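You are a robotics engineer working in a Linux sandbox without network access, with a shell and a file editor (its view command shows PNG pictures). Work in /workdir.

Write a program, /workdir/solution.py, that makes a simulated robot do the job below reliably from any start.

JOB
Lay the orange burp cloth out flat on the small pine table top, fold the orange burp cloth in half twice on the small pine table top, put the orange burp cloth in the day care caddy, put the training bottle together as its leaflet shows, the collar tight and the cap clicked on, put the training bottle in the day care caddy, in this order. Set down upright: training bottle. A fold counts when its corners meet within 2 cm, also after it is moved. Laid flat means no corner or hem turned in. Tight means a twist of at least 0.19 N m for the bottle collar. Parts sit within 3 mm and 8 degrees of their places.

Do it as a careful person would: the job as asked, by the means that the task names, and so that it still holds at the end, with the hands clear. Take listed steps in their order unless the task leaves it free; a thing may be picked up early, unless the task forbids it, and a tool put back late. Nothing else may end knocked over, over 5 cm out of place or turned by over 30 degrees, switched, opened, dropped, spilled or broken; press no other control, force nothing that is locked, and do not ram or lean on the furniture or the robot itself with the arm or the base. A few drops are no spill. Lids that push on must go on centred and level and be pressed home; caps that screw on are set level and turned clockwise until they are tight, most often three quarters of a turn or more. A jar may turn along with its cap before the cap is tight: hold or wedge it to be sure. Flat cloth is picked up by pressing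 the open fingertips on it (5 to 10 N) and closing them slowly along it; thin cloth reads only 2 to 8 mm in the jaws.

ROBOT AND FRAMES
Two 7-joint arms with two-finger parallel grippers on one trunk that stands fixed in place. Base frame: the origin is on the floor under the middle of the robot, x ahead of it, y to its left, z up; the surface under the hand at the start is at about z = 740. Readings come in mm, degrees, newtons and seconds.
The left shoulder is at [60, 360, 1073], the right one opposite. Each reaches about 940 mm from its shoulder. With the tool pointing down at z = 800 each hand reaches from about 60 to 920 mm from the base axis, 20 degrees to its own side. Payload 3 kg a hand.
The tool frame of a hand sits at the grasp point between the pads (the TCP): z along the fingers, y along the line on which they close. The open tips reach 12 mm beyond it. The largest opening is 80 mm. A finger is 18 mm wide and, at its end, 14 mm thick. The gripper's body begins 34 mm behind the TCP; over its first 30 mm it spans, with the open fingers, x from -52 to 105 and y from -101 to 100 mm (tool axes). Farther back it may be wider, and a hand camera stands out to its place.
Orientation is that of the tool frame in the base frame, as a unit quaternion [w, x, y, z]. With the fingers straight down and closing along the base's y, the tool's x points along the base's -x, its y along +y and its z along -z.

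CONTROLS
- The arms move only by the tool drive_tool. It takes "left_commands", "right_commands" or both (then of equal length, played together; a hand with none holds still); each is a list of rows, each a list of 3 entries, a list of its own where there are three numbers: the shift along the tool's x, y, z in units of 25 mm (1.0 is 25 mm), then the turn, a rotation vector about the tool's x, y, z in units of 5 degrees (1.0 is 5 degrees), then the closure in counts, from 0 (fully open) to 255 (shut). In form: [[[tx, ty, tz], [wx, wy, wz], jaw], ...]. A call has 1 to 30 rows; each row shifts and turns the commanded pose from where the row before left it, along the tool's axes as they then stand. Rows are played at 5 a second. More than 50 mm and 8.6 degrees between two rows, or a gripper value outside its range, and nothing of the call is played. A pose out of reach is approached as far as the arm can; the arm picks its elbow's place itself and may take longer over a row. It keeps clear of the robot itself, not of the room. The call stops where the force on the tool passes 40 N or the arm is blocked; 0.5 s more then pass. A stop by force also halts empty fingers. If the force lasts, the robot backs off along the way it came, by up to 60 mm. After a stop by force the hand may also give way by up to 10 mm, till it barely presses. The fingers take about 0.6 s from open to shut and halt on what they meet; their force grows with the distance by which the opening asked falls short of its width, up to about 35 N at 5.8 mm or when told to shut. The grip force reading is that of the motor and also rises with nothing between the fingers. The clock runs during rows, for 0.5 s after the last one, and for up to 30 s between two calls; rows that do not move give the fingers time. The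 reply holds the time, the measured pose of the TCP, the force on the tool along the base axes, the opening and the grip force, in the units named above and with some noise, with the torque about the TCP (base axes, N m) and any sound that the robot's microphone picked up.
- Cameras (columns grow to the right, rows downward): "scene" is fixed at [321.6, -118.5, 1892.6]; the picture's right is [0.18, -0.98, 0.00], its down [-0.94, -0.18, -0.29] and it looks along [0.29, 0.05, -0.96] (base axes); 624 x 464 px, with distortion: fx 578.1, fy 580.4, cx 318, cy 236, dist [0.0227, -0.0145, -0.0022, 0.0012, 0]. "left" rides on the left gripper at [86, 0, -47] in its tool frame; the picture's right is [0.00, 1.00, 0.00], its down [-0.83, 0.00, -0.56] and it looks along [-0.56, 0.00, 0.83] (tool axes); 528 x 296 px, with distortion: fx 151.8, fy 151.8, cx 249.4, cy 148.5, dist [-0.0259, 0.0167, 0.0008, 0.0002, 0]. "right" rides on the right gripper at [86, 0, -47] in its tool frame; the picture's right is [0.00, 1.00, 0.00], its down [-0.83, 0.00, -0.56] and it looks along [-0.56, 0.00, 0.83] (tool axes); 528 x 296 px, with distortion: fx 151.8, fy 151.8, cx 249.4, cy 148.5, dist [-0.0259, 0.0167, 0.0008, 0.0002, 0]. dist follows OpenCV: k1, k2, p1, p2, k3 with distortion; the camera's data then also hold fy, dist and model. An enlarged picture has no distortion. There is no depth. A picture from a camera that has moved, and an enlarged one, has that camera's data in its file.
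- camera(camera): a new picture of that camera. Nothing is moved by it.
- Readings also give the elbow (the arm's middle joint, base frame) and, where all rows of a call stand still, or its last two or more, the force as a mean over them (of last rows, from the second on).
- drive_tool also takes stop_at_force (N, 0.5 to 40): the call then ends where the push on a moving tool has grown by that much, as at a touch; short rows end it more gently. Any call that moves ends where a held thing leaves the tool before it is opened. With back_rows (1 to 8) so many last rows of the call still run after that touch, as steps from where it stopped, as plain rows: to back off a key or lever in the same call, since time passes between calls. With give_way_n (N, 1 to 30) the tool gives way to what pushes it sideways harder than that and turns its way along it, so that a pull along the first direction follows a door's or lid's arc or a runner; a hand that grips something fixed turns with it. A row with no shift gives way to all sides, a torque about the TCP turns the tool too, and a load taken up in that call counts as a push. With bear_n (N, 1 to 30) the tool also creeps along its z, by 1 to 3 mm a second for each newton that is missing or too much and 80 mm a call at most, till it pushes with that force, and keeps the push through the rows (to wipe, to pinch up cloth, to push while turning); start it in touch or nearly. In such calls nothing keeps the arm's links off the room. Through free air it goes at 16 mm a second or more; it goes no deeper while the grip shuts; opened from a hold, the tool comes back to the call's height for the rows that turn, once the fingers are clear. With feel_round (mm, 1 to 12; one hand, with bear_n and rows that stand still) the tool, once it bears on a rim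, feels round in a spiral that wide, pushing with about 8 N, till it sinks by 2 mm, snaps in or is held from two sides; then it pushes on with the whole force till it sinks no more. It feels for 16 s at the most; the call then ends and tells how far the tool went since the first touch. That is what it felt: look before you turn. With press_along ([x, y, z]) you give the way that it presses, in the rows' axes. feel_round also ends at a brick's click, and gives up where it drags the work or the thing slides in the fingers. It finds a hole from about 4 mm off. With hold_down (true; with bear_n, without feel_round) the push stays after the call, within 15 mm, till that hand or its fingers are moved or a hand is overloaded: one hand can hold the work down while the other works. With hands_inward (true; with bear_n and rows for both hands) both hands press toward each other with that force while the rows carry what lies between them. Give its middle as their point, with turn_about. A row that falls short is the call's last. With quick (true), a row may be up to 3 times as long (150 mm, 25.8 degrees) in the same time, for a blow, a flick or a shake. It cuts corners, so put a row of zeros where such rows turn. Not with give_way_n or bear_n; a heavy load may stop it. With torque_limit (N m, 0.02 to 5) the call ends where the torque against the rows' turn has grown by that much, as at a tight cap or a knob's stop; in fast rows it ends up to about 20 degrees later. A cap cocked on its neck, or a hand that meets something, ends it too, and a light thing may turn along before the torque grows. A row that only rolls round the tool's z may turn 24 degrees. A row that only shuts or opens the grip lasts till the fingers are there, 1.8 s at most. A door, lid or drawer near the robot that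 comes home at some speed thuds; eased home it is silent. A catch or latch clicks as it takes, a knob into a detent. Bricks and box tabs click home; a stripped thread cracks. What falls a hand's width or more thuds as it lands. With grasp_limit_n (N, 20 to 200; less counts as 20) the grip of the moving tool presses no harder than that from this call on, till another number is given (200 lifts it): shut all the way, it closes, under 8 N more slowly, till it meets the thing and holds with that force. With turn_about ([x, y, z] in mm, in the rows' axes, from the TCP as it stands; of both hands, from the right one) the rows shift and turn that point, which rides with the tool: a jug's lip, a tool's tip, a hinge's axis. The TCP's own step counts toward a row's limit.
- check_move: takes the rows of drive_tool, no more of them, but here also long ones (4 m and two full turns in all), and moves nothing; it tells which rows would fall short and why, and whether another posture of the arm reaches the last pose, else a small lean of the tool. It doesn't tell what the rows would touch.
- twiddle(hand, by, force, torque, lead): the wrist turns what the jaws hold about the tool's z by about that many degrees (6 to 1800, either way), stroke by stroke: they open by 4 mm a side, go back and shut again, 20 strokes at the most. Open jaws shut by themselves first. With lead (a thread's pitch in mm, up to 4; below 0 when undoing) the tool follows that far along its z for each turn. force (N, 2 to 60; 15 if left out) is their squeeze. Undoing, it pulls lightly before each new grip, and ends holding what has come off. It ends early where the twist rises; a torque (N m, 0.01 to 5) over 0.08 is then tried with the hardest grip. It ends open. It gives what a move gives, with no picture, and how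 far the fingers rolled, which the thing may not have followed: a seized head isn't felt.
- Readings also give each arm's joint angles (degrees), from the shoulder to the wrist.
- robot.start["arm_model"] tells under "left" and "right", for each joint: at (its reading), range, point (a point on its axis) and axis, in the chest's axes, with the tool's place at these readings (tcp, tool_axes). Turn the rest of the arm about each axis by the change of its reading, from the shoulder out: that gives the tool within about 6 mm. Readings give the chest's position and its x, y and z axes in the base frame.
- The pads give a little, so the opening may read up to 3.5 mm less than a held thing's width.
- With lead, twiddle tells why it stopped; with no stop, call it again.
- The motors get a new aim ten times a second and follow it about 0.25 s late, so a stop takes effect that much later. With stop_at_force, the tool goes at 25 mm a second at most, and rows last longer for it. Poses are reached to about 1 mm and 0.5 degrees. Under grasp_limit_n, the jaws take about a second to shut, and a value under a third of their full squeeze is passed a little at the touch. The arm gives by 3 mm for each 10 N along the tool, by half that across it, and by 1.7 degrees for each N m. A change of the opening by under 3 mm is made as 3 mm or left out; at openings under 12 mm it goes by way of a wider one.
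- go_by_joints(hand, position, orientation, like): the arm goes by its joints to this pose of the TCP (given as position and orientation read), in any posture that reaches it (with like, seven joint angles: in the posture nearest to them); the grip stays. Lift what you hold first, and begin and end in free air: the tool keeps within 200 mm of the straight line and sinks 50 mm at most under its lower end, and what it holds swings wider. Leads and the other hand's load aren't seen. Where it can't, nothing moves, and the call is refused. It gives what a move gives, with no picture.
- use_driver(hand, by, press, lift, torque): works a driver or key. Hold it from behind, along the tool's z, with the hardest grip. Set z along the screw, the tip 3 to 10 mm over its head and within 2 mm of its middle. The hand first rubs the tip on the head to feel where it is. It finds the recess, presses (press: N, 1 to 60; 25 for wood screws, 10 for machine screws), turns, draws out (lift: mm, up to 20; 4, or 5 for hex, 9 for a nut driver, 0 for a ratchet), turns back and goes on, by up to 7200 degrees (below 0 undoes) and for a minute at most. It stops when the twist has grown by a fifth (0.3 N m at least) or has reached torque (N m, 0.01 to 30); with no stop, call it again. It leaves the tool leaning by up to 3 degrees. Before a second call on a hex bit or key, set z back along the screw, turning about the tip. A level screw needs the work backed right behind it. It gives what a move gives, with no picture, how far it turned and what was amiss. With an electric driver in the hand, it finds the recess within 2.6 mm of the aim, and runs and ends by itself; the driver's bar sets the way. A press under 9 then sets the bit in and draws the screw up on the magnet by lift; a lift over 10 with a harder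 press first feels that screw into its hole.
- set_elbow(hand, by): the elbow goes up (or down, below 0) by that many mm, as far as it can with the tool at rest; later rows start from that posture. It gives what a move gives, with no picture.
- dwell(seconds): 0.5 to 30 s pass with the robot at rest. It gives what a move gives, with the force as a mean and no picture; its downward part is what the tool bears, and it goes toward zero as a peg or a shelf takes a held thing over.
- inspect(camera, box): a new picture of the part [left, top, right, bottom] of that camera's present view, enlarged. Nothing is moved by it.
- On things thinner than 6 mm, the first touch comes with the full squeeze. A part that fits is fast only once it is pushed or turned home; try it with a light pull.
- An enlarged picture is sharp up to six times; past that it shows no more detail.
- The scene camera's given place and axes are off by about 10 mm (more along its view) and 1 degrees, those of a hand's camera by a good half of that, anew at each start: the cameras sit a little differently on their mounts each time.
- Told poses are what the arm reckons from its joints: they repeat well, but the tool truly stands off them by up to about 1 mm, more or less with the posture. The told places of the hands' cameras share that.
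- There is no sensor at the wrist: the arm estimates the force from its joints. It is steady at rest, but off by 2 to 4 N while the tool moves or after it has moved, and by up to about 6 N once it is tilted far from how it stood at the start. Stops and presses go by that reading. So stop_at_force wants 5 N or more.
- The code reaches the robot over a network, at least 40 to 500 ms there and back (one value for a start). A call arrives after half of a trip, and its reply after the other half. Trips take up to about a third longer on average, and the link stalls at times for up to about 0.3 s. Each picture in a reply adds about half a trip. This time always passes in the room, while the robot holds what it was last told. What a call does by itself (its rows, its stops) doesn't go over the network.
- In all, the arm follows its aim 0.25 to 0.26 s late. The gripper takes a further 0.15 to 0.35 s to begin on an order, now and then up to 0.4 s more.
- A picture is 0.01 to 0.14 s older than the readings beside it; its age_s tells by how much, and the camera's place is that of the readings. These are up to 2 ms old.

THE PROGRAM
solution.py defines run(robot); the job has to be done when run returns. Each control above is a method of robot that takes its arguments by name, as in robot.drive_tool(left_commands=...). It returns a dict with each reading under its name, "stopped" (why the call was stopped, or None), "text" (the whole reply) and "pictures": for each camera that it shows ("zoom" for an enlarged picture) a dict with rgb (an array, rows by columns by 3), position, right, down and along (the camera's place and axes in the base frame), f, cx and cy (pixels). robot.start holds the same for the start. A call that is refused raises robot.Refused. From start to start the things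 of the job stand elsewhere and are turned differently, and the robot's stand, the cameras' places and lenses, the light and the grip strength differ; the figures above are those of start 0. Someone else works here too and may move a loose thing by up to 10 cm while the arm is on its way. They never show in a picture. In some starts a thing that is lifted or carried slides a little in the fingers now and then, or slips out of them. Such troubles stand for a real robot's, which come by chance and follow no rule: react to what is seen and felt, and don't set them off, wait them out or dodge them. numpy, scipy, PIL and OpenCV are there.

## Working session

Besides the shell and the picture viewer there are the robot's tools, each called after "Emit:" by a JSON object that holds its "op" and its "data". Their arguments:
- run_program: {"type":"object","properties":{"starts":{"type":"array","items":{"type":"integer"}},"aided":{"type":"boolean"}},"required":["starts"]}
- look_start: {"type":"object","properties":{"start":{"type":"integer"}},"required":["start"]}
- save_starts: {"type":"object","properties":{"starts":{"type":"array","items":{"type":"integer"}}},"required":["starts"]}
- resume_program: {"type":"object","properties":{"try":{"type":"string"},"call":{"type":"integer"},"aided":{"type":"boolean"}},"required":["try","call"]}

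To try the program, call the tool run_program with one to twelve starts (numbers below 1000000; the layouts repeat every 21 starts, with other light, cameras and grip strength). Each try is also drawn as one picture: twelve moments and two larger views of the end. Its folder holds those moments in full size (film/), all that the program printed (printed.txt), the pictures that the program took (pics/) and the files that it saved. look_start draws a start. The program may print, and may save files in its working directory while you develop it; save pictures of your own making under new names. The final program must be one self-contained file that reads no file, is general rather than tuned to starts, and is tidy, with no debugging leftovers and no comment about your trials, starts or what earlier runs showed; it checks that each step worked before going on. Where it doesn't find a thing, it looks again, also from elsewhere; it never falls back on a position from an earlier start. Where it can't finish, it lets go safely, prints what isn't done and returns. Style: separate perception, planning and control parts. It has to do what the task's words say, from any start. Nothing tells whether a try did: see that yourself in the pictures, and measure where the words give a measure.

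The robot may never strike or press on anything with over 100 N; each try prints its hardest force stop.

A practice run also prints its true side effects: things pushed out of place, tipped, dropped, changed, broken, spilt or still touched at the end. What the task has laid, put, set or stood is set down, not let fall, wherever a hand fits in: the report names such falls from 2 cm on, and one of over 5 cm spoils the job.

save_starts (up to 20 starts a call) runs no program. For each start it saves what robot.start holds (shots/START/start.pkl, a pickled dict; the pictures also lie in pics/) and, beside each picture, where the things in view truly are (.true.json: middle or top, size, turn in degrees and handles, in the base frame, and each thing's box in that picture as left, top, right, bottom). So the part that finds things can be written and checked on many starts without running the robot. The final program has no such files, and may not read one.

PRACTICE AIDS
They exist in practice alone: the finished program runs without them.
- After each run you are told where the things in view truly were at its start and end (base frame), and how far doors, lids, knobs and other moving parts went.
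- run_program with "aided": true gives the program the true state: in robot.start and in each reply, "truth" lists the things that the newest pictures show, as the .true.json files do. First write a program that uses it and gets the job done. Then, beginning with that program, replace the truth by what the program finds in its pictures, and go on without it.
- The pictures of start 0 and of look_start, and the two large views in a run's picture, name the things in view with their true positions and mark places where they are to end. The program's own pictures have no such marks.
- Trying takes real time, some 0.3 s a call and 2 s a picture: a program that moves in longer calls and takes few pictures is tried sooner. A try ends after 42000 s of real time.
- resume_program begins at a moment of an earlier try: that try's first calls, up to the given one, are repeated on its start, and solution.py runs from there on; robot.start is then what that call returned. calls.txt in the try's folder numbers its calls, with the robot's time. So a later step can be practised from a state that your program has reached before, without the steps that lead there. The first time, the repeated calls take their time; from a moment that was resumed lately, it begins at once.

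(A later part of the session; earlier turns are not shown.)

```bash
cd /workdir; cat src/30_vision.py src/40_things.py
```

```text
# ======================================================================================
# Perception: cameras and colours
# ======================================================================================

@dataclass(frozen=True)
class Colour:
    """A sector in the plane of log(red/green) and log(blue/green), with the pine top at its origin."""
    hue: float
    spread: float
    weakest: float
    strongest: float = 9.0


def ramp(value, threshold, width):
    return np.clip(0.5 + (value - threshold) / width, 0, 1)


class Grid:
    """A level lattice of points over a rectangle; the first index runs along x, the second along y."""

    def __init__(self, low, high, pitch):
        self.low, self.pitch = np.array(low, float), pitch
        steps = [np.arange(a, b, pitch) for a, b in zip(low, high)]
        self.xy = np.stack(np.meshgrid(*steps, indexing="ij"), -1)

    @classmethod
    def around(cls, centre, half, pitch):
        return cls(np.asarray(centre)[:2] - half, np.asarray(centre)[:2] + half + pitch / 2, pitch)

    def locate(self, pixels):
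        """Positions of OpenCV's (column, row) points in an image over this grid."""
        return self.low + self.pitch * np.asarray(pixels, float).reshape(-1, 2)[:, ::-1]

    def best(self, scores):
        """The position and the value of the highest score."""
        index = np.unravel_index(np.nan_to_num(scores, nan=-1e9).argmax(), scores.shape)
        return self.xy[index], scores[index]


class View:
    """A hand camera's picture. mount is the camera's error of place and turn, wood the pine top's tint."""

    def __init__(self, picture, mount=np.zeros(6), wood=np.zeros(2)):
        told = np.array([picture["right"], picture["down"], picture["along"]], float)
        self.axes = Rotation.from_rotvec(mount[3:], degrees=True).as_matrix() @ told
        self.centre = picture["pose"][:3] - (TCP_IN_CAMERA + mount[:3]) @ self.axes
        self.focal = np.array([picture["f"], picture.get("fy", picture["f"])], float)
        self.principal = np.array([picture["cx"], picture["cy"]], float)
        self.distortion = np.array(picture.get("dist", np.zeros(5)), float)
        self.rgb, self.wood = np.asarray(picture["rgb"], np.float32), wood

    @cached_property
    def log_colour(self):
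        return np.log(cv2.GaussianBlur(self.rgb, (0, 0), 0.7) + 6.0)

    @cached_property
    def tint(self):
        return (self.log_colour[..., [0, 2]] - self.log_colour[..., [1]] - self.wood).astype(np.float32)

    def likeness(self, colour):
        """For each pixel, from 0 to 1, how well it has that colour."""
        strength = np.linalg.norm(self.tint, axis=2)
        off_hue = np.abs(wrap(np.degrees(np.arctan2(self.tint[..., 1], self.tint[..., 0])) - colour.hue))
        return (ramp(strength, colour.weakest, colour.weakest) * ramp(-strength, -colour.strongest, 0.15)
                * ramp(-off_hue, -colour.spread, 15.0))

    @cached_property
    def wooden(self):
        """For each pixel, from 0 to 1, how well it looks like the pine top."""
        tinted = ramp(-np.linalg.norm(self.tint, axis=2), -0.16, 0.1)
        light = self.log_colour[..., 1]
        usual = np.percentile(light[tinted >= min(0.5, tinted.max())], 70)
        return tinted * ramp(light, usual - 0.4, 0.5)

    @cached_property
    def redness(self):
        """For each pixel, how much redder it is than pine and than anything grey."""
        return self.tint[..., 0] + 0.38 * self.tint[..., 1]

    @cached_property
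    def cloth(self):
        """For each pixel, from 0 to 1, how well it looks like the cloth, which pales where it is bright."""
        red = np.exp(self.log_colour[..., 0])
        reddish = ramp(self.redness, np.interp(red, (76, 196), (0.11, 0.052)), 0.06) * ramp(-self.redness, -0.5, 0.1)
        glaring = ramp(red, 215, 20) * self.likeness(Colour(-55, 35, 0.2))
        return np.maximum(reddish * ramp(-self.tint[..., 1], -0.28, 0.1), glaring)

    def project(self, xy, z):
        """Pixels of the points xy (..., 2) at height z; far off the picture for points that are out of view."""
        local = (xy - self.centre[:2]) @ self.axes[:, :2].T + np.multiply.outer(z - self.centre[2], self.axes[:, 2])
        depth = np.maximum(local[..., 2], 1e-3)
        x, y = np.clip(local[..., 0] / depth, -3, 3), np.clip(local[..., 1] / depth, -3, 3)
        k1, k2, p1, p2, k3 = self.distortion
        r2 = x * x + y * y
        gain = 1 + r2 * (k1 + r2 * (k2 + r2 * k3))
        bent = np.stack([x * gain + 2 * p1 * x * y + p2 * (r2 + 2 * x * x),
                         y * gain + p1 * (r2 + 2 * y * y) + 2 * p2 * x * y], -1)
        return bent * self.focal + self.principal

    def sample(self, image, xy, z=TABLE_Z, lowest=BEYOND_FINGERS):
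        """The values of image at the points xy (..., 2) at height z; NaN where the camera cannot see them."""
        pixels = self.project(xy, z).astype(np.float32)
        rows = max(1, int(self.principal[1] + lowest * self.focal[1]))
        values = cv2.remap(np.ascontiguousarray(image[:rows], np.float32), pixels.reshape(-1, pixels.shape[-2], 2),
                           None, cv2.INTER_LINEAR, borderValue=(np.nan,) * 4)
        return values.reshape(pixels.shape[:-1] + image.shape[2:])


def find_wood_tint(pictures):
    """The commonest warm tint straight under the camera, which is that of the pine top."""
    views = [View(picture) for picture in pictures]
    tints = np.concatenate([v.sample(v.tint, Grid.around(v.centre + [120, 0, 0], 250, 4.0).xy).reshape(-1, 2)
                            for v in views])
    tints = tints[np.isfinite(tints[:, 0])]
    warm = tints[(tints[:, 1] < -0.18) & (tints[:, 0] < 0.36)]
    if len(warm) < 500:
        raise Trouble("a hand camera does not see the pine table")
    tint = np.median(warm, axis=0)
    for _ in range(5):
        tint = np.mean(tints[np.linalg.norm(tints - tint, axis=1) < 0.1], axis=0)
    return tint


def blur_within(values, valid, sigma):
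    weight = cv2.GaussianBlur(valid.astype(np.float32), (0, 0), sigma)
    return cv2.GaussianBlur(np.where(valid, values, 0).astype(np.float32), (0, 0), sigma) / (weight + 1e-6)


def find_mount_shift(pictures):
    """How far the black finger pads stand off their usual place before the camera, in pictures of the open hand."""
    top, left = int(pictures[0]["cy"]) + 15, int(pictures[0]["cx"]) - 135
    bright = np.max([np.mean(p["rgb"], axis=2) for p in pictures], axis=0)[top:top + 115, left:left + 270]
    dark = ndimage.binary_opening(bright < 0.47 * np.median(bright), iterations=2)
    blobs = sorted(cv2.findContours(dark.astype(np.uint8), cv2.RETR_EXTERNAL, cv2.CHAIN_APPROX_NONE)[0],
                   key=cv2.contourArea)[-2:]
    if len(blobs) < 2 or cv2.contourArea(blobs[0]) < 350:
        raise Trouble("a hand camera does not see its finger pads")
    moments = [cv2.moments(cv2.convexHull(blob)) for blob in blobs]
    pixels = np.array([[m["m10"] / m["m00"] + left, m["m01"] / m["m00"] + top] for m in moments])
    view = View(pictures[0])
    slopes = cv2.undistortPoints((pixels - view.principal)[:, None] / view.focal, np.eye(3), view.distortion)[:, 0]
    depth = PAD_SPACING / np.linalg.norm(slopes[0] - slopes[1])
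    return depth * np.append(slopes.mean(0), 1.0) - PADS_IN_CAMERA


def plane_motion(picture, xy):
    """How the table points xy seem to move for each degree that the camera is turned on its mount, (..., 2, 3)."""
    view = View(picture)
    rays = np.dstack([xy - view.centre[:2], np.full(xy.shape[:2], TABLE_Z - view.centre[2])]) @ view.axes.T
    columns = []
    for change in np.eye(6)[3:] * 0.1:
        moved = View(picture, change)
        aims = rays @ moved.axes
        seen_at = moved.centre[:2] + aims[..., :2] * (TABLE_Z - moved.centre[2]) / aims[..., 2:]
        columns.append((seen_at - xy) / 0.1)
    return np.stack(columns, -1)


def find_mount_error(pictures, wood):
    """How the camera really sits on its hand; its turn is the one at which the table looks alike from all poses."""
    views = [View(picture, wood=wood) for picture in pictures]
    grid = Grid.around(views[0].centre + [100, 0, 0], 360, 3.0)
    motions = [plane_motion(picture, grid.xy) for picture in pictures]
    prior = np.eye(3) / 0.6 ** 2
    mount = np.append(find_mount_shift(pictures), np.zeros(3))
    for sigma in (4, 4, 4, 2, 2, 2, 1, 1, 1, 1):
        details, slopes, usable = [], [], []
        for picture, view in zip(pictures, views):
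            planes = View(picture, mount).sample(np.dstack([view.tint, view.log_colour[..., 1]]), grid.xy)
            wooden = np.linalg.norm(planes[..., :2], axis=2) < 0.17
            if sigma > 2:
                valid, values = np.isfinite(planes[..., 0]), wooden * 0.3
                near_wood = cv2.GaussianBlur(wooden.astype(np.float32), (0, 0), 3 * sigma) > 0.6
            else:
                valid, values = ndimage.binary_erosion(wooden, iterations=2), planes[..., 2]
                near_wood = valid
            details.append(blur_within(values, valid, sigma) - blur_within(values, valid, 3 * sigma))
            slopes.append(np.stack(np.gradient(details[-1], grid.pitch), -1))
            usable.append(ndimage.binary_erosion(valid, iterations=2 * sigma) & near_wood)
        normal, pull = np.zeros((3, 3)), np.zeros(3)
        for a, b in combinations(range(len(pictures)), 2):
            both = usable[a] & usable[b]
            if both.sum() < 100:
                continue
            miss = (details[a] - details[b])[both]
            change = np.einsum("ni,nij->nj", (slopes[a] + slopes[b])[both] / 2, motions[a][both] - motions[b][both])
            weight = 1 / (miss ** 2 + 4 * np.median(miss ** 2) + 1e-9) / (4 * sigma ** 2)
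            normal += change.T @ (change * weight[:, None])
            pull += change.T @ (miss * weight)
        mount[3:] += np.linalg.solve(normal + prior, pull - prior @ mount[3:])
    return mount


class Eyes:
    """Takes calibrated pictures with the hand cameras."""

    SIZE = np.array([528, 296])

    def __init__(self, robot, arms):
        self.robot, self.arms = robot, arms
        self.calibration = {}

    def picture(self, hand, box=None):
        reply = self.robot.camera(camera=hand) if box is None else self.robot.inspect(camera=hand, box=box)
        return {**reply["pictures"][hand if box is None else "zoom"], "pose": self.arms.pose(hand)}

    def calibrate(self, hand, pictures):
        """Learns a camera from pictures of the table; returns them as views."""
        wood = find_wood_tint(pictures)
        self.calibration[hand] = (find_mount_error(pictures, wood), wood, pictures[0])
        return [View(picture, *self.calibration[hand][:2]) for picture in pictures]

    def look(self, hand, xy=None, half=None, heights=(TABLE_Z,)):
        """The whole view, or the part of it that holds a rectangle about xy at these heights."""
        mount, wood, sample = self.calibration[hand]
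        if xy is None:
            return View(self.picture(hand), mount, wood)
        here = self.arms.pose(hand)
        right, down, along = CAMERA_AXES @ tool_axes(here).T
        whole = View({**sample, "pose": here, "right": right, "down": down, "along": along}, mount)
        corners = np.asarray(xy) + half * np.array([[1, 1], [1, -1], [-1, 1], [-1, -1]])
        pixels = np.clip(np.concatenate([whole.project(corners, z) for z in heights]), 0, self.SIZE)
        size = self.SIZE * np.clip(np.max(np.ptp(pixels, axis=0) / self.SIZE), 1 / 6, 1)
        low = np.clip((pixels.min(0) + pixels.max(0) - size) / 2, 0, self.SIZE - size)
        return View(self.picture(hand, [int(v) for v in (*low, *(low + size))]), mount, wood)


# ======================================================================================
# Perception: the things of the job
# ======================================================================================

TABLE_SIZE = np.array([720.0, 935.0])
CADDY_SIZE, CADDY_RIM_Z, CADDY_FLOOR_Z, CADDY_WALL = np.array([340.0, 210.0]), 800.0, 744.0, 4.0
LEAFLET_SIZE, LEAFLET_HEIGHT = np.array([192.0, 420.0]), 265.0
CLOTH_SIZE = np.array([272.0, 372.0])
CADDY, PAPER = Colour(120, 22, 0.33, 0.8), Colour(112, 35, 0.18, 0.65)


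@dataclass(frozen=True)
class Part:
    """A round part of the bottle. profile lists (radius, height) pairs; span is its farthest reach from its axis."""
    name: str
    colour: Colour
    profile: tuple
    span: float
    height: float


BOTTLE = Part("bottle", Colour(115, 30, 0.13, 0.42), ((32, 0), (32, 4), (28.8, 76), (20.7, 98)), 32, 98)
BELLY = Part("bottle between band and ring", BOTTLE.colour, ((31, 24), (28.8, 76)), 31, 76)
BAND = Part("name band", Colour(3, 25, 0.35), ((32.7, 0), (32.7, 18)), 33, 18)
RING = Part("handle ring", Colour(-141, 30, 0.25), ((30, 0), (30, 5)), 58, 34)
HANDLES = Part("handles", RING.colour, ((42, 6), (55, 16), (58, 34)), 58, 34)
VENT = Part("air vent", Colour(130, 20, 0.6), ((16.5, 0), (20.5, 10), (20.5, 12), (11.5, 22)), 21, 22)
NIPPLE = Part("nipple", Colour(-70, 18, 0.19),
              ((20.5, 0), (20.5, 2.5), (16.5, 2.6), (15, 11), (11, 18), (5.4, 23), (5.7, 34)), 21, 37)
COLLAR = Part("collar", Colour(75, 20, 0.55), ((26.2, 0), (26.2, 18), (22.4, 24)), 27, 24)
CAP = Part("cap", Colour(66, 25, 0.22, 0.82), ((25.5, 0), (25.5, 12), (17, 43)), 27, 43)
PARTS = (BOTTLE, BAND, RING, VENT, NIPPLE, COLLAR, CAP)
SEAT_Z = {BAND: 744.0, RING: 818.0, VENT: 828.0, NIPPLE: 840.0, COLLAR: 825.5, CAP: 844.0}
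WHOLE = Part("training bottle", BOTTLE.colour, ((32, 0), (33, 22), (30, 83), (26, 116), (17, 147)), 58, 147)


@dataclass
class Box:
    """A level rectangle."""
    centre: np.ndarray
    size: np.ndarray
    yaw: float = 0.0

    def point(self, along, across):
        """The point at these fractions, from -1 to 1, of the half size."""
        return self.centre + turned(np.stack(np.broadcast_arrays(along, across), -1) * self.size / 2, self.yaw)

    def distance(self, xy):
        """How far points lie outside the rectangle; below 0 inside it."""
        beyond = np.abs(turned(np.asarray(xy) - self.centre, -self.yaw)) - self.size / 2
        return np.linalg.norm(np.maximum(beyond, 0), axis=-1) + np.minimum(beyond.max(-1), 0)

    @property
    def corners(self):
        return self.point(np.array([-1, 1, 1, -1]), np.array([-1, -1, 1, 1]))

    @property
    def low(self):
        return self.corners.min(0)

    @property
    def high(self):
        return self.corners.max(0)


def mean_of_seen(values, least, axis=-1):
    """The mean of the values that are not NaN; NaN where those are fewer than least."""
    seen = np.isfinite(values).sum(axis)
    return np.where(seen >= least, np.nansum(values, axis) / np.maximum(seen, 1), np.nan)


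def top_view(views, images, grid, z=TABLE_Z):
    """The mean of the views' images over a grid; NaN where no view reaches."""
    return mean_of_seen(np.array([view.sample(image, grid.xy, z) for view, image in zip(views, images)]), 1, axis=0)


def blurred(view, image, xy, z, millimetres):
    sigma = millimetres * view.focal[0] / np.linalg.norm(view.centre - [*xy, z])
    return cv2.GaussianBlur(image.astype(np.float32), (0, 0), max(sigma, 0.3))


def edge_contrast(view, image, points, normals, z, margin, lowest=BEYOND_FINGERS):
    """The mean drop of image across an outline of points (..., n, 2) with outward normals."""
    contrast = (view.sample(image, points - margin * normals, z, lowest)
                - view.sample(image, points + margin * normals, z, lowest))
    return mean_of_seen(contrast, 0.6 * points.shape[-2])


def find_step(profile, positions):
    """Where a profile rises most steeply, and by how much."""
    rise = np.nan_to_num(np.convolve(profile, [1, 1, 1, 0, -1, -1, -1], "same") / 3)
    rise[:3] = rise[-3:] = 0
    peak = rise.argmax()
    weights = np.maximum(rise - 0.5 * rise[peak], 0) * (np.abs(np.arange(len(rise)) - peak) < 4)
    return np.sum(weights * positions) / max(weights.sum(), 1e-9), rise[peak]


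def find_table(views):
    """The pine top, from its front edge and its left edge."""
    grid = Grid((120, -520), (1000, 620), 2.0)
    wood = top_view(views, [view.wooden for view in views], grid)
    middle = np.abs(grid.xy[0, :, 1]) < 280
    front, front_step = find_step(mean_of_seen(wood[:, middle], 40), grid.xy[:, 0, 0])
    near = (grid.xy[:, 0, 0] > front + 10) & (grid.xy[:, 0, 0] < front + 380)
    left, left_step = find_step(-mean_of_seen(wood[near][:, grid.xy[0, :, 1] > 150], 40, axis=0),
                                grid.xy[0, grid.xy[0, :, 1] > 150, 1])
    if min(front_step, left_step) < 0.3:
        return None
    return Box(np.array([front, left]) + TABLE_SIZE * [0.5, -0.5], TABLE_SIZE)


def find_front_edge(view, table, y):
    """The x of the table's front edge, from a close view of its bare stretches near y."""
    grid = Grid((table.low[0] - 20, y - 140), (table.low[0] + 20, y + 140), 0.8)
    covered = np.nan_to_num(view.sample(view.cloth, grid.xy)).max(0) > 0.5
    wood = view.sample(view.wooden, grid.xy)[:, ~ndimage.binary_dilation(covered, iterations=12)]
    edge, step = find_step(mean_of_seen(wood, 20), grid.xy[:, 0, 0])
    return edge if step > 0.3 else table.low[0]


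def fit_box(views, images, start, outline, z, reach, swing):
    """Shifts and turns the rectangle start till the images drop along outline: (fractions, outward normals)."""
    box, (fractions, normals) = start, outline
    for pitch, turn in ((8.0, 3.0), (2.0, 1.0), (0.7, 0.3)):
        grid, margin = Grid.around(box.centre, reach, pitch), max(pitch, 2.0)
        smooth = [blurred(view, image, box.centre, z, 0.6 * margin) for view, image in zip(views, images)]
        fits = []
        for yaw in box.yaw + np.arange(-swing, swing + turn / 2, turn):
            points = grid.xy[..., None, :] + turned(fractions * box.size / 2, yaw)
            scores = [edge_contrast(view, image, points, turned(normals, yaw), z, margin)
                      for view, image in zip(views, smooth)]
            fits.append((*grid.best(mean_of_seen(np.array(scores), (len(views) + 1) // 2, axis=0)), yaw))
        centre, score, yaw = max(fits, key=lambda fit: np.nan_to_num(fit[1]))
        box, reach, swing = Box(centre, box.size, yaw), 1.5 * pitch, turn
    return box if score > 0.2 else None


def sides(*spans):
    """The outline for fit_box from (outward normal, from, to) for each side that is to be used."""
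    points = [np.array(normal) + np.outer(np.linspace(a, b, int(12 * (b - a)) + 2), np.abs(normal[::-1]))
              for normal, a, b in spans]
    return np.concatenate(points), np.concatenate([np.tile(s[0], (len(p), 1)) for s, p in zip(spans, points)])


def find_caddy(views, table):
    images = [view.likeness(CADDY) for view in views]
    grid = Grid(table.low, table.high, 5.0)
    filled = ndimage.uniform_filter(np.nan_to_num(top_view(views, images, grid, CADDY_RIM_Z)), CADDY_SIZE // 5,
                                    mode="constant")
    start = Box(grid.best(np.where(grid.xy[..., 1] < table.centre[1] - 100, filled, 0))[0], CADDY_SIZE)
    outline = sides(((0, 1), -0.8, 0.8), ((0, -1), -0.8, 0.8), ((1, 0), -0.7, 0.7), ((-1, 0), -0.7, 0.7))
    return fit_box(views, images, start, outline, CADDY_RIM_Z, 56.0, 24.0)


def find_leaflet(views, table):
    """The footprint of the standing leaflet, from its lower front edge."""
    start = Box(table.centre + [200.0, 0.0], LEAFLET_SIZE)
    outline = sides(((-1, 0), -0.98, 0.98), ((0, 1), -0.95, -0.8), ((0, -1), -0.95, -0.8))
    return fit_box(views, [view.likeness(PAPER) for view in views], start, outline, TABLE_Z, 160.0, 21.0)


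def outline_match(view, image, part, places, base_z, margin, lowest=BEYOND_FINGERS):
    """How well image draws the outline of a part that stands at base_z, for each of its places (..., 2)."""
    radii, heights = np.array(part.profile, float).T
    drop = view.centre[2] - base_z
    gains = drop / np.maximum(drop - heights, 1.0)
    normals = heading(np.arange(0.0, 360.0, 15.0)).T
    offsets = places - view.centre[:2]
    outermost = (gains * ((offsets @ normals.T)[..., None] + radii)).argmax(-1)
    rim = view.centre[:2] + gains[outermost, None] * (offsets[..., None, :] + radii[outermost, None] * normals)
    return edge_contrast(view, image, rim, normals, base_z, margin, lowest)


def find_upright(views, marks, low, high, lowest=BEYOND_FINGERS, allowed=None):
    """The axis of a stack of (part, base height) at an allowed place between low and high, and how well it fits."""
    layers = [(view, view.likeness(part.colour), part, z) for view in views for part, z in marks]
    grid = Grid(low, high, 4.0)
    for margin in (4.0, 1.5):
        middle = grid.xy.mean((0, 1))
        scores = [outline_match(view, blurred(view, image, middle, z, 0.6 * margin), part, grid.xy, z, margin, lowest)
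                  for view, image, part, z in layers]
        scores = mean_of_seen(np.array(scores), (len(layers) + 1) // 2, axis=0)
        place, score = grid.best(np.where(allowed(grid.xy), scores, np.nan) if allowed else scores)
        grid = Grid.around(place, 5.0, 0.25)
    return place, np.nan_to_num(score)


def find_handles(views, place, base_z=TABLE_Z):
    """The direction of the ring's handles, as a bearing."""
    angles, scores = np.arange(0.0, 180.0, 2.0), []
    for view in views:
        image = blurred(view, view.likeness(RING.colour), place, base_z, 1.5)
        scores += [view.sample(image, place + radius * heading(angles).T, base_z + height)
                   for radius, height in ((36, 4), (-36, 4), (42, 6), (-42, 6))]
    return angles[np.nan_to_num(scores).sum(0).argmax()]


@dataclass
class Lie:
    """How a part rests: the middle of its foot, and the tilt of its axis from upright toward a bearing."""
    foot: np.ndarray
    tilt: float
    toward: float

    @classmethod
    def resting(cls, part, middle, tilt, toward, base_z=TABLE_Z):
        lie = cls(np.zeros(3), tilt, toward)
        lie.foot = np.array([*(middle - lie.on_axis(part.height / 2)[:2]), base_z - lie.circles(part)[..., 2].min()])
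        return lie

    @cached_property
    def turn(self):
        return leaning(self.tilt * heading(self.toward))

    def on_axis(self, height):
        return self.foot + height * self.turn[:, 2]

    def circles(self, part, seat=0.0):
        """Points around each circle of the profile of a part that sits that far up the axis, (circles, points, 3)."""
        around = heading(np.arange(0.0, 360.0, 15.0)).T @ self.turn[:, :2].T
        return np.array([self.on_axis(seat + height) + radius * around for radius, height in part.profile])


def find_patch(views, colour, grid, preference):
    """The place on a grid that best has a colour, and how strongly it has it."""
    seen = top_view(views, [view.likeness(colour) for view in views], grid, TABLE_Z + 25)
    return grid.best(ndimage.gaussian_filter(np.nan_to_num(seen) * preference, 12 / grid.pitch))


def silhouette(view, circles, grid, z):
    """What a round body hides from the camera of a grid at height z."""
    rays = circles - view.centre
    hidden = view.centre[:2] + rays[..., :2] * (z - view.centre[2]) / rays[..., 2:]
    pixels = np.round(16 * (hidden - grid.low) / grid.pitch).astype(np.int32)[..., ::-1]
    mask = np.zeros(grid.xy.shape[:2], np.float32)
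    for pair in zip(pixels, pixels[1:]):
        cv2.fillConvexPoly(mask, cv2.convexHull(np.concatenate(pair)), 1.0, shift=4)
    return mask


def find_lie(views, part, marks, near, allowed):
    """How a part rests near a place, by the silhouettes of its marks (part, base height), and how well that fits."""
    z, pitch, slack = TABLE_Z + 25, (part.height + 30) / 60, 24
    tries = [(tilt, toward, TABLE_Z) for tilt in range(15, 180, 15) for toward in range(0, 360, 15)]
    tries += [(tilt, 0, TABLE_Z + raised) for tilt in (0, 180) for raised in (0, 18)]
    for _ in range(3):
        grid, wider = (Grid.around(near, cells * pitch, pitch) for cells in (60, 60 + slack))
        layers = [(view, mark, seat - TABLE_Z,
                   np.nan_to_num(view.sample(view.likeness(mark.colour), wider.xy, z) * allowed(wider.xy) - 0.5))
                  for view in views for mark, seat in marks]
        fits = []
        for tilt, toward, base_z in tries:
            lie = Lie.resting(part, near, tilt, toward, base_z)
            masks = [silhouette(view, lie.circles(mark, seat), grid, z) for view, mark, seat, _ in layers]
            scores = sum(cv2.matchTemplate(layer[3], mask, cv2.TM_CCORR) for layer, mask in zip(layers, masks))
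            place, score = Grid.around(near, slack * pitch, pitch).best(scores)
            fits.append((score, 2 * score / np.sum(masks), place, (tilt, toward, base_z)))
        fits.sort(key=lambda fit: -fit[0])
        _, match, near, best = fits[0]
        tilt, toward, base_z = best
        tries = [fit[3] for fit in fits[:30]] + [(tilt + a, toward + b, base_z + c) for a, b, c in product(
            (-5, 0, 5), (-5, 0, 5), (0, 6)) if 0 <= tilt + a <= 180]
    return Lie.resting(part, near, *best), match


@dataclass
class Cloth:
    """The cloth as seen from above. Its corners run near right, far right, far left, near left."""
    outline: np.ndarray
    area: float
    box: Box
    corners: np.ndarray


def cloth_on_grid(view, grid, places, z=TABLE_Z + 3):
    """How well each point of a grid looks like the cloth, leaving out the places where parts stand."""
    likeness = view.sample(view.cloth, grid.xy, z)
    for part, place in places.items():
        likeness[np.linalg.norm(grid.xy - place, axis=2) < part.profile[0][0] + 8] *= 0
    return likeness


def find_cloth(view, centre, half, places, z=TABLE_Z + 3):
    """The cloth, if all of it is in view within half of centre."""
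    grid = Grid.around(centre, half, 1.0)
    likeness = cloth_on_grid(view, grid, places, z)
    mask = cv2.morphologyEx((np.nan_to_num(likeness) > 0.5).astype(np.uint8), cv2.MORPH_OPEN, np.ones((3, 3)))
    mask = cv2.morphologyEx(mask, cv2.MORPH_CLOSE, cv2.getStructuringElement(cv2.MORPH_ELLIPSE, (13, 13)))
    contours = cv2.findContours(mask, cv2.RETR_EXTERNAL, cv2.CHAIN_APPROX_NONE)[0]
    contour = max(contours, key=cv2.contourArea, default=None)
    if contour is None or cv2.contourArea(contour) < 0.1 * CLOTH_SIZE.prod():
        return None
    unseen = ndimage.binary_dilation(np.isnan(likeness), iterations=3, border_value=1)
    if unseen[contour[:, 0, 1], contour[:, 0, 0]].any():
        return None
    outline = grid.locate(contour)
    middle, size, angle = cv2.minAreaRect(outline.astype(np.float32))
    yaw = wrap(angle, period=90.0)
    box = Box(np.array(middle), np.array(size if abs(wrap(angle - yaw, period=180.0)) < 45 else size[::-1]), yaw)
    return Cloth(outline, cv2.contourArea(contour), box, find_corners(outline))


def find_corners(outline):
    """The ends of the longest diagonal and the points farthest from it on either side."""
    hull = cv2.convexHull(outline.astype(np.float32))[:, 0].astype(float)
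    lengths = np.linalg.norm(hull[:, None] - hull, axis=2)
    first, second = hull[list(np.unravel_index(lengths.argmax(), lengths.shape))]
    aside = (hull - first) @ turned(second - first, 90.0)
    corners = np.array([first, hull[aside.argmin()], second, hull[aside.argmax()]])
    offsets = corners - corners.mean(0)
    return np.roll(corners, -np.argmin([abs(wrap(bearing(o) + 135.0)) for o in offsets]), axis=0)


def lane(start, direction, steps, width):
    """Points in lines side by side that run from start in a direction, (lines, steps, 2)."""
    return start + turned(np.stack(np.meshgrid(steps, np.arange(-width / 2, width / 2, 0.5)), -1), direction)


def find_hem(view, start, direction, width):
    """How far the cloth reaches from start in a direction, as a mean over a lane of that width."""
    steps = np.arange(0.0, 150.0, 0.5)
    seen = np.nan_to_num(view.sample(view.cloth, lane(start, direction, steps, width), TABLE_Z + 2, WHOLE_PICTURE))
    strips = np.array([strip.mean(0) for strip in np.array_split(seen, 5)])
    return steps[np.cumsum(strips - 0.5, axis=1).argmax(1)].mean()


def find_halves(view, pinch, direction):
    """How far the cloth reaches back and ahead from a pinching hand's pose, in a lane that the caddy does not hide."""
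    steps = np.arange(70.0, 150.0)
    for inset in (14, 22, 30, 38):
        lanes = np.array([lane(pinch[:2] + inset * heading(pinch[3]), direction + turn, steps, 16.0)
                          for turn in (180.0, 0.0)])
        if np.nan_to_num(view.sample(view.likeness(CADDY), lanes, TABLE_Z + 2, WHOLE_PICTURE)).mean() < 0.03:
            break
    seen = view.sample(view.redness.clip(-0.03, 0.17), lanes, TABLE_Z + 2, WHOLE_PICTURE)
    return [find_step(-profile, steps)[0] for profile in mean_of_seen(seen, 8, axis=1)]


def shows_cloth(view, place):
    """Whether cloth covers the table around a place."""
    return np.nan_to_num(view.sample(view.cloth, Grid.around(place, 14.0, 2.0).xy)).mean() > 0.6


def cloth_has_moved(view, cloth, centre, places):
    """Whether the cloth's outline near centre differs from what it was."""
    grid = Grid.around(centre, 90.0, 3.0)
    seen = cloth_on_grid(view, grid, places)
    known = np.zeros(seen.shape, np.uint8)
    cv2.fillPoly(known, [np.round((cloth.outline - grid.low) / grid.pitch).astype(np.int32)[:, ::-1]], 1)
    missing = ndimage.binary_erosion(known, iterations=3, border_value=1) & (seen < 0.2)
    extra = ~ndimage.binary_dilation(known, iterations=8) & (seen > 0.8)
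    return ndimage.binary_opening(missing | extra, iterations=1).sum() * grid.pitch ** 2 > 500
```

```bash
cd /workdir; cat src/50_planning.py
```

```text
# ======================================================================================
# Planning
# ======================================================================================

UPPER_ARM, FOREARM = 327.0, 393.0
NEAREST, FARTHEST, YAW_RANGE = 225.0, 700.0, 157.0
SAFE_Z, CROSSING_Z, HOVER_Z, ON_CLOTH_Z = 1090.0, 950.0, 850.0, 753.0
CARRY_HEIGHT = 14.0
PITCHES = (0, 7, -7, 14, -14, 20, -20, 27, 34, 41)
REST = {LEFT: pose((400, 380), SAFE_Z, -90), RIGHT: pose((570, -320), SAFE_Z, 90)}


@dataclass(frozen=True)
class Grip:
    """How a part is held: the TCP's height over its base, its width there, and the opening before the hold."""
    height: float
    width: float
    opening: float


GRIPS = {BOTTLE: Grip(92, 41.5, 66), BAND: Grip(23, 64, 80), RING: Grip(13.5, 59, 78), VENT: Grip(27, 22, 42),
         NIPPLE: Grip(36.3, 10.5, 40), COLLAR: Grip(22, 52.5, 72), CAP: Grip(28, 46, 66), WHOLE: Grip(124, 51, 72)}
FALLEN_GRIPS = {**GRIPS, BAND: Grip(9, 64, 80), VENT: Grip(11, 41, 60), NIPPLE: Grip(3, 41, 60),
                COLLAR: Grip(10, 52.5, 72), CAP: Grip(8, 51, 70)}
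ANY_GRIP = Grip(26, 0, FULL_OPENING)
WRIST_BOX = np.array([[(-145, -145, -260), (145, 145, -150)]], float)


def hand_for(place):
    return LEFT if place[1] > 30 else RIGHT


def wrist_from_shoulder(hand, hand_pose):
    along = tool_axes(hand_pose)[:, 2]
    flange = hand_pose[:3] - 207 * along - SHOULDER[hand]
    return flange - 88 * unit(flange - (flange @ along) * along)


def stretch(hand, hand_pose):
    return np.linalg.norm(wrist_from_shoulder(hand, hand_pose))


def keeps_wrist_bent(hand, hand_pose):
    """Whether the tool stays well off the forearm's line, where the wrist would flip over."""
    wrist = wrist_from_shoulder(hand, hand_pose)
    length = np.linalg.norm(wrist)
    at_wrist = np.arccos(min((FOREARM ** 2 + length ** 2 - UPPER_ARM ** 2) / (2 * FOREARM * length), 1.0))
    outward, aside = turned(hand_pose[4:], -bearing(hand_pose[:2] - SHOULDER[hand][:2]))
    bend = 78 - np.degrees(at_wrist - np.arcsin(wrist[2] / length)) + outward
    return bend > 4 or abs(aside) > max(20.0, -outward)


def in_reach(hand, *poses, nearest=NEAREST):
    return all(nearest <= stretch(hand, p) <= FARTHEST and abs(p[3] - middle_yaw(hand, p)) <= YAW_RANGE + 0.1
               for p in poses)


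def is_easy(hand, hand_pose):
    return in_reach(hand, hand_pose) and keeps_wrist_bent(hand, hand_pose)


def within_yaw_range(hand, hand_pose):
    middle = middle_yaw(hand, hand_pose)
    return pose(hand_pose, hand_pose[2], np.clip(hand_pose[3], middle - YAW_RANGE, middle + YAW_RANGE), hand_pose[4:])


def plan_lookout(hand, camera_xy, distance, yaw, tilt):
    """The pose for a view from straight over camera_xy, or of the same spot from as near as the arm reaches."""
    outward = unit(np.asarray(camera_xy) - SHOULDER[hand][:2])
    for offset in np.outer(sorted(range(-400, 300, 10), key=abs), outward):
        squint = np.degrees(np.arctan(offset @ heading(yaw) / distance))
        goal = within_yaw_range(hand, camera_over([*(camera_xy + offset), TABLE_Z], distance, yaw, tilt + squint))
        if NEAREST <= stretch(hand, goal) <= FARTHEST - 10:
            return goal
    raise Trouble("a place on the table is out of the cameras' reach")


def between(start, goal, step=25.0, turn=10.0):
    """Poses along the straight way from start to goal, without start."""
    change = goal - start
    count = int(np.ceil(max(np.linalg.norm(change[:3]) / step, (abs(change[3]) + np.hypot(*change[4:])) / turn, 1)))
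    return [start + change * i / count for i in range(1, count + 1)]


def track_along(way, step=25.0, turn=10.0):
    return [way[0], *(p for a, b in zip(way, way[1:]) for p in between(a, b, step, turn))]


def hand_boxes(opening, load=None):
    """The hand, and a held part with room to sag, as boxes in the tool's axes: (low corner, high corner)."""
    half = opening / 2
    boxes = [((-9, -half - 14, -12), (9, half + 14, TIP)), ((-11, -half - 34, -34), (11, half + 34, -12)),
             ((-32, -101, -100), (32, 101, -34)), ((-52, -45, -100), (110, 45, -34)),
             ((-60, -60, -300), (60, 60, -100))]
    if load:
        boxes.append(((-load.span, -load.span, GRIPS[load].height - load.height),
                      (load.span, load.span, GRIPS[load].height + CARRY_HEIGHT)))
    return np.array(boxes, float)


def clearance(points, poses, boxes):
    """The least distance between the obstacle points and the hand's boxes at any of the poses."""
    least = np.inf
    for hand_pose in poses:
        near = points[np.linalg.norm(points[:, :2] - hand_pose[:2], axis=1) < 220 + 2 * np.hypot(*hand_pose[4:])]
        local = ((near - hand_pose[:3]) @ tool_axes(hand_pose))[:, None]
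        gaps = np.maximum(np.maximum(boxes[:, 0] - local, local - boxes[:, 1]), 0)
        least = min(least, np.linalg.norm(gaps, axis=2).min(initial=np.inf))
    return least


def is_over_table(hand_pose, boxes):
    up = tool_axes(hand_pose)[2]
    return hand_pose[2] + (boxes * up).min(1).sum(1).min() > TABLE_Z + 2


def first_clear(hand, ways, points, boxes):
    """The first of the ways, each a list of poses, that is within reach and clear of the obstacle points, or None."""
    for way in ways:
        if in_reach(hand, *way, nearest=190.0) and clearance(points, track_along(way), boxes) > 4:
            return way
    return None


@dataclass
class Scene:
    """Where things are: places holds the parts that stand on the table, fitted those that are on the bottle."""
    table: Box
    caddy: Box
    leaflet: Box
    places: dict
    fitted: tuple = ()
    handles: float = 0.0
    cloth_on_table: bool = True

    @property
    def stack_top(self):
        return max([TABLE_Z + BOTTLE.height] + [SEAT_Z[part] + part.height for part in self.fitted if part is not RING])

    def marks(self, part):
        """The parts, with their base heights, by which a thing that stands on the table is best seen."""
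        on_it = self.fitted if part in (BOTTLE, WHOLE) else ()
        return [(mark, SEAT_Z[mark]) for mark in (BAND, RING) if mark in on_it] or [(part, TABLE_Z)]

    def ring_z(self, part):
        """The height of the handle ring if it is, or is on, that part."""
        return dict(self.marks(part)).get(RING)

    @property
    def front(self):
        return self.table.low[0]

    @property
    def parts_area(self):
        """The corners of the part of the table on which the bottle's parts are looked for."""
        return self.table.low + [0, 250], self.table.high + [-60, 10]

    def could_stand(self, part, xy):
        """Rules out places where something white would be taken for the bottle, or the collar for the cap."""
        free = (self.leaflet.distance(xy) > 10) & (self.table.distance(xy) < 5)
        if part is CAP and COLLAR in self.places:
            free &= np.linalg.norm(xy - self.places[COLLAR], axis=-1) > 40
        return free

    def obstacles(self, without=()):
        """Points on everything that a hand could run into."""
        line = np.linspace(-1, 1, 23)
        rim = np.concatenate([self.caddy.point(a, b) for a, b in ((line, 1), (line, -1), (1, line), (-1, line))])
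        layers = [(rim, CADDY_RIM_Z), (rim, TABLE_Z + 30)]
        layers += [(self.leaflet.point(depth, line), TABLE_Z + LEAFLET_HEIGHT * (1 - abs(depth)))
                   for depth in np.linspace(-1, 0.4, 15)]
        next_door = np.c_[self.table.centre[0] + line * TABLE_SIZE[0] / 2, np.full(len(line), self.table.high[1])]
        layers += [(next_door + [0, aside], TABLE_Z + 36) for aside in (35, 70, 105)]
        layers += [(next_door[14:] + [0, 125], TABLE_Z + height) for height in range(60, 280, 40)]
        circle = heading(np.arange(0.0, 360.0, 20.0)).T
        for part, place in self.places.items():
            if part in without:
                continue
            layers += [(place + radius * circle, TABLE_Z + height) for radius, height in part.profile]
            if part in (BOTTLE, WHOLE):
                layers += [(place + 30 * circle, z) for z in np.linspace(TABLE_Z + 20, self.stack_top, 6)]
            if self.ring_z(part):
                layers += [(place + np.outer([-radius, radius], heading(self.handles)), self.ring_z(part) + height)
                           for radius, height in HANDLES.profile]
        return np.concatenate([np.c_[xy, np.full(len(xy), z)] for xy, z in layers])


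def drawn_in(hand, hand_pose):
    """The pose, shifted level toward the shoulder as far as it lies beyond the arm's reach."""
    inward = unit(SHOULDER[hand][:2] - hand_pose[:2])
    for _ in range(3):
        hand_pose = shifted(hand_pose, *(max(0.0, stretch(hand, hand_pose) - FARTHEST) * inward))
    return hand_pose


def plan_route(scene, hand, start, goal, boxes, without=()):
    """Waypoints up or down, across and on to goal: as low as is clear, if need be by the lane before the leaflet."""
    points, clear_x = scene.obstacles(without), scene.leaflet.low[0] - 130
    low, high = sorted((start[2], goal[2]))
    usual, top = np.clip(CROSSING_Z, low, high), max(high, SAFE_Z)
    for z in [*np.arange(usual, top, 20.0), top]:
        first, last = (drawn_in(hand, at_height(p, z)) for p in (start, goal))
        detour = [shifted(p, dx=min(0.0, clear_x - p[0])) for p in (first, last)]
        for way in ([first, last], [first, *detour, last]):
            if clearance(points, track_along(way)[1:], boxes) > 10:
                return [*way, goal]
    return [first, last, goal]


def plan_low_carry(scene, hand, start, goal, boxes, load):
    """Waypoints that keep a held part just over the bare table as far as they can, so that a slip does little harm."""
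    points, end = scene.obstacles([load]), at_height(goal, start[2])
    aside = heading(bearing(end - start) + 90.0)
    options = [(3 * np.linalg.norm((end - start)[:2]) - 50, [])]

    def is_clear(p):
        return in_reach(hand, p) and scene.table.distance(p[:2]) < -10 and clearance(points, [p], boxes) > 8

    for share, offset in product((0.5, 0.2, 0.8), range(-160, 161, 40)):
        corner = shifted(start + share * (end - start), *(offset * aside))
        first_leg = between(start, corner, 15.0)
        track = list(takewhile(is_clear, first_leg + between(corner, end, 15.0)))
        if track:
            way = [corner] * bool(offset and len(track) > len(first_leg)) + track[-1:]
            options.append((3 * np.linalg.norm((end - track[-1])[:2]) + 0.5 * abs(offset), way))
    return min(options, key=lambda option: option[0])[1]


def gripping(place, z, yaw, pitch):
    """A pose whose wrist leans about the jaw axis only, so that an upright part stays upright at any yaw."""
    return pose(place, z, yaw, pitch * heading(yaw))


def plan_grasp(scene, hand, part, place, near_yaw, pitches=PITCHES, handles=None, grip=None):
    """The pose in which to take a part from place, or to leave it there, and its clearance; None if out of reach."""
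    grip = grip or GRIPS[part]
    points, boxes, z, options = scene.obstacles([part]), hand_boxes(grip.opening), TABLE_Z + grip.height, []
    for pitch in pitches:
        for yaw in middle_yaw(hand, place) + np.arange(-150.0, 151.0, 10.0):
            grasp = gripping(place, z + 0.15 * abs(pitch), yaw, pitch)
            askew = 0.0 if handles is None else abs(wrap(yaw - handles, period=180.0))
            if askew <= 35 and in_reach(hand, grasp, shifted(grasp, dz=100)):
                room = clearance(points, [grasp, shifted(grasp, dz=40)], boxes)
                cost = (abs(pitch) + 0.02 * abs(yaw - near_yaw) + 0.1 * askew - 3 * min(room, 8) - min(room, 25)
                        + 25 * (not keeps_wrist_bent(hand, grasp)))
                options.append((cost, grasp, room))
        if options and pitch == 0 and min(options, key=lambda option: option[0])[2] > 8:
            break
    return min(options, key=lambda option: option[0])[1:] if options else None


def backed_off(hand_pose, distance):
    return shifted(hand_pose, *(-distance * tool_axes(hand_pose)[:, 2]))


def plan_rolls(hand, part, lie, boxes):
    """Grips across a fallen part's axis, each with the pitch and height at which it then stands nearly upright."""
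    waist = (GRIPS if lie.tilt < 30 else FALLEN_GRIPS)[part].height
    hold, body = lie.on_axis(waist), lie.circles(part).reshape(-1, 3)
    if part is WHOLE:
        body = np.vstack([body, *lie.circles(HANDLES, SEAT_Z[RING] - TABLE_Z)])
    heights = {left: Lie.resting(part, np.zeros(2), left, 0.0).on_axis(waist)[2] for left in range(0, 125, 5)}
    bearings, rolls = [lie.toward] if lie.tilt % 180 else range(0, 180, 30), []
    for toward, side, pitch in product(bearings, (1, -1), range(-70, 71, 5)):
        grip = backed_off(gripping(hold, hold[2], wrap(toward + 90 - 90 * side, middle_yaw(hand, hold)), pitch), 4.0)
        if is_easy(hand, grip) and is_over_table(grip, boxes) and clearance(body, [grip], boxes[2:]) > 3:
            options = [(2 * left + drop, pitch - side * (lie.tilt - left), z + drop)
                       for (left, z), drop in product(heights.items(), (1, 7, 13)) if left <= lie.tilt]
            for cost, last, z in sorted(options):
                if is_over_table(backed_off(gripping(hold, z, 0.0, last), 4.0), boxes):
                    rolls.append((cost + 0.2 * max(abs(pitch), abs(last)), grip, last, z))
                    break
    return [roll[1:] for roll in sorted(rolls, key=lambda roll: roll[0])]


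def plan_standing_up(scene, hand, part, lie):
    """Ways, best first, that take a fallen part, roll the wrist over in the air and let the part down on its foot."""
    points, boxes = scene.obstacles([part]), np.vstack([hand_boxes(FALLEN_GRIPS[part].opening), WRIST_BOX])
    places, room = free_places(scene, part)
    places = places[np.argsort(0.1 * np.linalg.norm(places - lie.foot[:2], axis=1) - np.minimum(room, 50))[:400:20]]
    for grip, pitch, z in plan_rolls(hand, part, lie, boxes):
        top = 20 + max(grip[2], TABLE_Z + np.linalg.norm(lie.circles(part) - grip[:3], axis=2).max())
        lifted = at_height(grip, top)
        taking = [pose(grip, CROSSING_Z, grip[3]), backed_off(grip, 70.0), grip, lifted]
        if first_clear(hand, [taking], points, boxes):
            releases = (backed_off(gripping(place, z, grip[3] + turn, pitch), 4.0)
                        for place in places for turn in sorted(range(-300, 301, 30), key=abs))
            ways = ([lifted, pose(lifted, top, grip[3]), pose(p, top, p[3]), at_height(p, top), p,
                     backed_off(p, 70.0)] for p in releases if is_easy(hand, p))
            if leaving := first_clear(hand, ways, points, boxes):
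                yield taking + leaving[1:]


def plan_circling(start):
    """Small sinking circles that ease a close-fitting ring over the bottle's mouth before it can tip and jam."""
    return [shifted(start, *(2.0 * heading(60.0 * row)), -3.0 - row / 8) for row in range(47)] + [shifted(start, dz=-9)]


def plan_flat_cloth(scene):
    """Where the cloth is to lie flat: square to the table, between the caddy, the leaflet and the front edge."""
    x = min(max(540.0, scene.front + 170), scene.leaflet.low[0] - CLOTH_SIZE[0] / 2 - 50)
    return Box(np.array([x, scene.caddy.high[1] + 42 + CLOTH_SIZE[1] / 2]), CLOTH_SIZE)


def cloth_zone_gap(scene, part, places):
    """How far a part at these places stays clear of all that the cloth and the hands sweep while folding."""
    flat = plan_flat_cloth(scene)
    low, high = np.array([scene.front - 100, flat.low[1]]), flat.high + 14
    gap = Box((low + high) / 2, high - low).distance(places)
    if part is not BOTTLE:
        return gap - part.span - 4
    camera_lane = Box(np.array([flat.centre[0] + 20, flat.high[1]]), np.array([250.0, 190.0]))
    return np.minimum(gap - 85, camera_lane.distance(places) - part.span - 8)


def free_places(scene, part):
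    """Places on the left hand's side, off the cloth's zone, with the room that a part would have there."""
    grid = Grid((scene.front + 45, -20), scene.table.high - [100, 35], 10.0)
    places = grid.xy.reshape(-1, 2)
    room = scene.leaflet.distance(places) - 110
    for other, place in scene.places.items():
        if other is not part:
            gap = other.span + part.span + 30 * (other is BOTTLE)
            room = np.minimum(room, np.linalg.norm(places - place, axis=1) - gap)
    distance = np.linalg.norm(places - SHOULDER[LEFT][:2], axis=1)
    usable = (distance > 315) & (distance < 760)
    if scene.cloth_on_table:
        usable &= cloth_zone_gap(scene, part, places) > 5
    return places[usable], room[usable]


def plan_parking(scene, part):
    """A free place for a part, near to where it stands."""
    places, room = free_places(scene, part)
    way = np.linalg.norm(places - scene.places[part], axis=1)
    best = np.argmax(np.minimum(room, 40) - 0.04 * way)
    if room[best] < 5:
        raise Trouble(f"there is no room to set the {part.name} aside")
    return places[best]


def plan_bench(scene, part):
    """A place to work on a part: clear of everything, off the edge and within easy reach of both hands."""
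    places, room = free_places(scene, part)
    wanted = np.array([np.clip(scene.front + 190, 460.0, 600.0), 0.0])
    return places[np.argmax(np.minimum(room, 70) - 0.2 * np.linalg.norm(places - wanted, axis=1))]


def plan_room(scene, part):
    """A free place to which the bottle can slide without passing a part that is beside it."""
    places, room = free_places(scene, BOTTLE)
    ways = places - scene.places[BOTTLE]
    blocked = ways @ (scene.places[part] - scene.places[BOTTLE]) > 0
    return places[np.argmax(np.minimum(room, 85) - 0.2 * np.linalg.norm(ways, axis=1) - 1000 * blocked)]


def plan_corner_pull(scene, hand, cloth, flat, index):
    """Where a hand's shut fingertips press on a corner and where they slide it; None if there is no room for that."""
    side = 1 if hand == LEFT else -1
    ends = [(c[index], unit(c[(index + 2) % 4] - c[index])) for c in (cloth.corners, flat.corners)]
    aside, back = np.array([0.0, -side]), unit(SHOULDER[hand][:2] - cloth.corners[index])
    leans = [np.zeros(2)] + [angle * way for angle in (8, 16, 22) for way in (aside, back, unit(aside + back))]
    choices = sorted(product(range(28, 70, 4), leans, (90, 45, 135, 0, -45)),
                     key=lambda choice: 2 * choice[0] + np.linalg.norm(choice[1]) + 20 * (choice[2] < 0))
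    ways = ([pose(corner + inset * inward, ON_CLOTH_Z + 0.15 * np.linalg.norm(lean), -side * yaw, lean)
             for corner, inward in ends] for inset, lean, yaw in choices)
    return first_clear(hand, ways, scene.obstacles(), hand_boxes(0.0))


def plan_spreading(scene, cloth, flat):
    """The next pull, hand -> way, on the diagonal that needs it most; by one hand if there is no room for two."""
    misses = np.linalg.norm(cloth.corners - flat.corners, axis=1)
    for right, left in sorted(((0, 2), (1, 3)), key=lambda pair: (
            np.linalg.norm(cloth.corners[pair[0]] - cloth.corners[pair[1]]) - misses[[*pair]].max())):
        ways = {hand: way for hand, index in ((LEFT, left), (RIGHT, right))
                if (way := plan_corner_pull(scene, hand, cloth, flat, index))}
        wrists = [way[0][:3] - 200 * tool_axes(way[0])[:, 2] for way in ways.values()]
        if len(ways) == 2 and np.linalg.norm(wrists[0] - wrists[1]) > 270:
            return ways
        for hand, (start, goal) in ways.items():
            if (goal - start)[:2] @ unit(start[:2] - cloth.corners.mean(0)) > 25:
                return {hand: [start, goal]}
    raise Trouble("there is no room for the hands at the cloth's corners")


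def plan_first_fold(scene, cloth):
    """For each hand, the pinch on the cloth's middle line, then the way that lays both halves down together."""
    middles = {RIGHT: cloth.corners[:2].mean(0), LEFT: cloth.corners[2:].mean(0)}
    across = unit(middles[LEFT] - middles[RIGHT])
    along, points, ways = turned(across, -90.0), scene.obstacles(), {}
    stations = ((0, 0), (0, 135), (-130, 135), (-130, 118), (-80, 98), (30, 30), (70, 11), (100, 19))
    for hand, outward in ((LEFT, across), (RIGHT, -across)):
        options = ([pose(middles[hand] + (ahead - 3) * along - inset * outward, ON_CLOTH_Z + 0.15 * lean + up,
                         bearing(-outward), -lean * outward) for ahead, up in stations]
                   for inset in (16, 24, 32) for lean in (0, 8, 16, 22))
        ways[hand] = first_clear(hand, options, points, hand_boxes(48.0))
        if ways[hand] is None:
            raise Trouble(f"there is no room for the {hand} hand at the cloth")
    return ways


def scooping(tip, roll, opening=0.0):
    """The pose, jaws along x and wrist leaning back by roll, that has the near finger's inner tip at tip."""
    result = pose(tip, tip[2], 90.0, (-roll, 0.0))
    result[:3] += tool_axes(result) @ [0.0, -opening / 2, -TIP]
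    return result


def plan_scoop(front, y, roll):
    """Places for the near fingertip: down before the table, in under the overhanging hems, up onto the top."""
    depth = FULL_OPENING * np.sin(np.radians(roll)) - 5
    stations = ((-39, 80), (-39, 0), (-35, -0.55 * depth), (-23, -0.83 * depth), (-7, -depth), (-4, -5), (0, 4), (2, 5))
    return [np.array([front + ahead, y, TABLE_Z + up]) for ahead, up in stations]


def plan_edge_place(scene):
    """The y at which the cloth is scooped off the front edge: clear of the caddy and not too near the shoulder."""
    for y in np.arange(max(scene.caddy.high[1] + 135, -110.0), 0.0, 10.0):
        if stretch(RIGHT, scooping(plan_scoop(scene.front, y - 15, 25.0)[0], 25.0, FULL_OPENING)) > 215:
            break
    return y


def plan_second_fold(held, goal):
    """The way on which the scooped hems roll over from the fingertips' place held to goal."""
    return [scooping(held + [15, 0, 31], 10), scooping(held + [60, 0, 52], -8), scooping(goal + [-200, 0, 55], -15),
            scooping(goal + [-120, 0, 75], -8), scooping(goal + [-40, 0, 60], 0), scooping(goal, 0)]


def plan_lifting(held):
    """The way that peels the cloth off the table by its scooped hems, till it hangs free."""
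    return [scooping(held + [ahead, 0, rise], roll)
            for ahead, rise, roll in ((10, 50, 10), (60, 120, 0), (130, 175, 0), (150, 250, 0))]


def plan_laying_in(caddy, hanging):
    """The way that lays the cloth, which hangs that far from the fingertips, along the far half of the caddy."""
    first = CADDY_SIZE[0] / 2 - CADDY_WALL - 30
    last = first - hanging - 15
    stations = ((first, 254), (first, hanging + 8), (first - 25, hanging - 15), (last + 20, 46), (last, 14),
                (last - 40, 14))
    return [pose(caddy.centre + turned([along, 16.0], caddy.yaw), CADDY_FLOOR_Z + up + TIP, 90 + caddy.yaw)
            for along, up in stations]


def plan_standing_in(caddy, cloth):
    """The pose in which the right hand leaves the bottle in the caddy, between its near wall and the cloth."""
    wall = CADDY_WALL - CADDY_SIZE[0] / 2
    hems = turned(cloth.outline - caddy.centre, -caddy.yaw)[:, 0].min()
    place = caddy.centre + turned([np.clip((wall + hems) / 2, wall + 44, wall + 62), 0.0], caddy.yaw)
    for pitch in (0, 7, 14, 20):
        release = gripping(place, CADDY_FLOOR_Z + GRIPS[WHOLE].height + 0.15 * pitch, 0.0, pitch)
        if in_reach(RIGHT, release, shifted(release, dz=100)):
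            break
    return release
```

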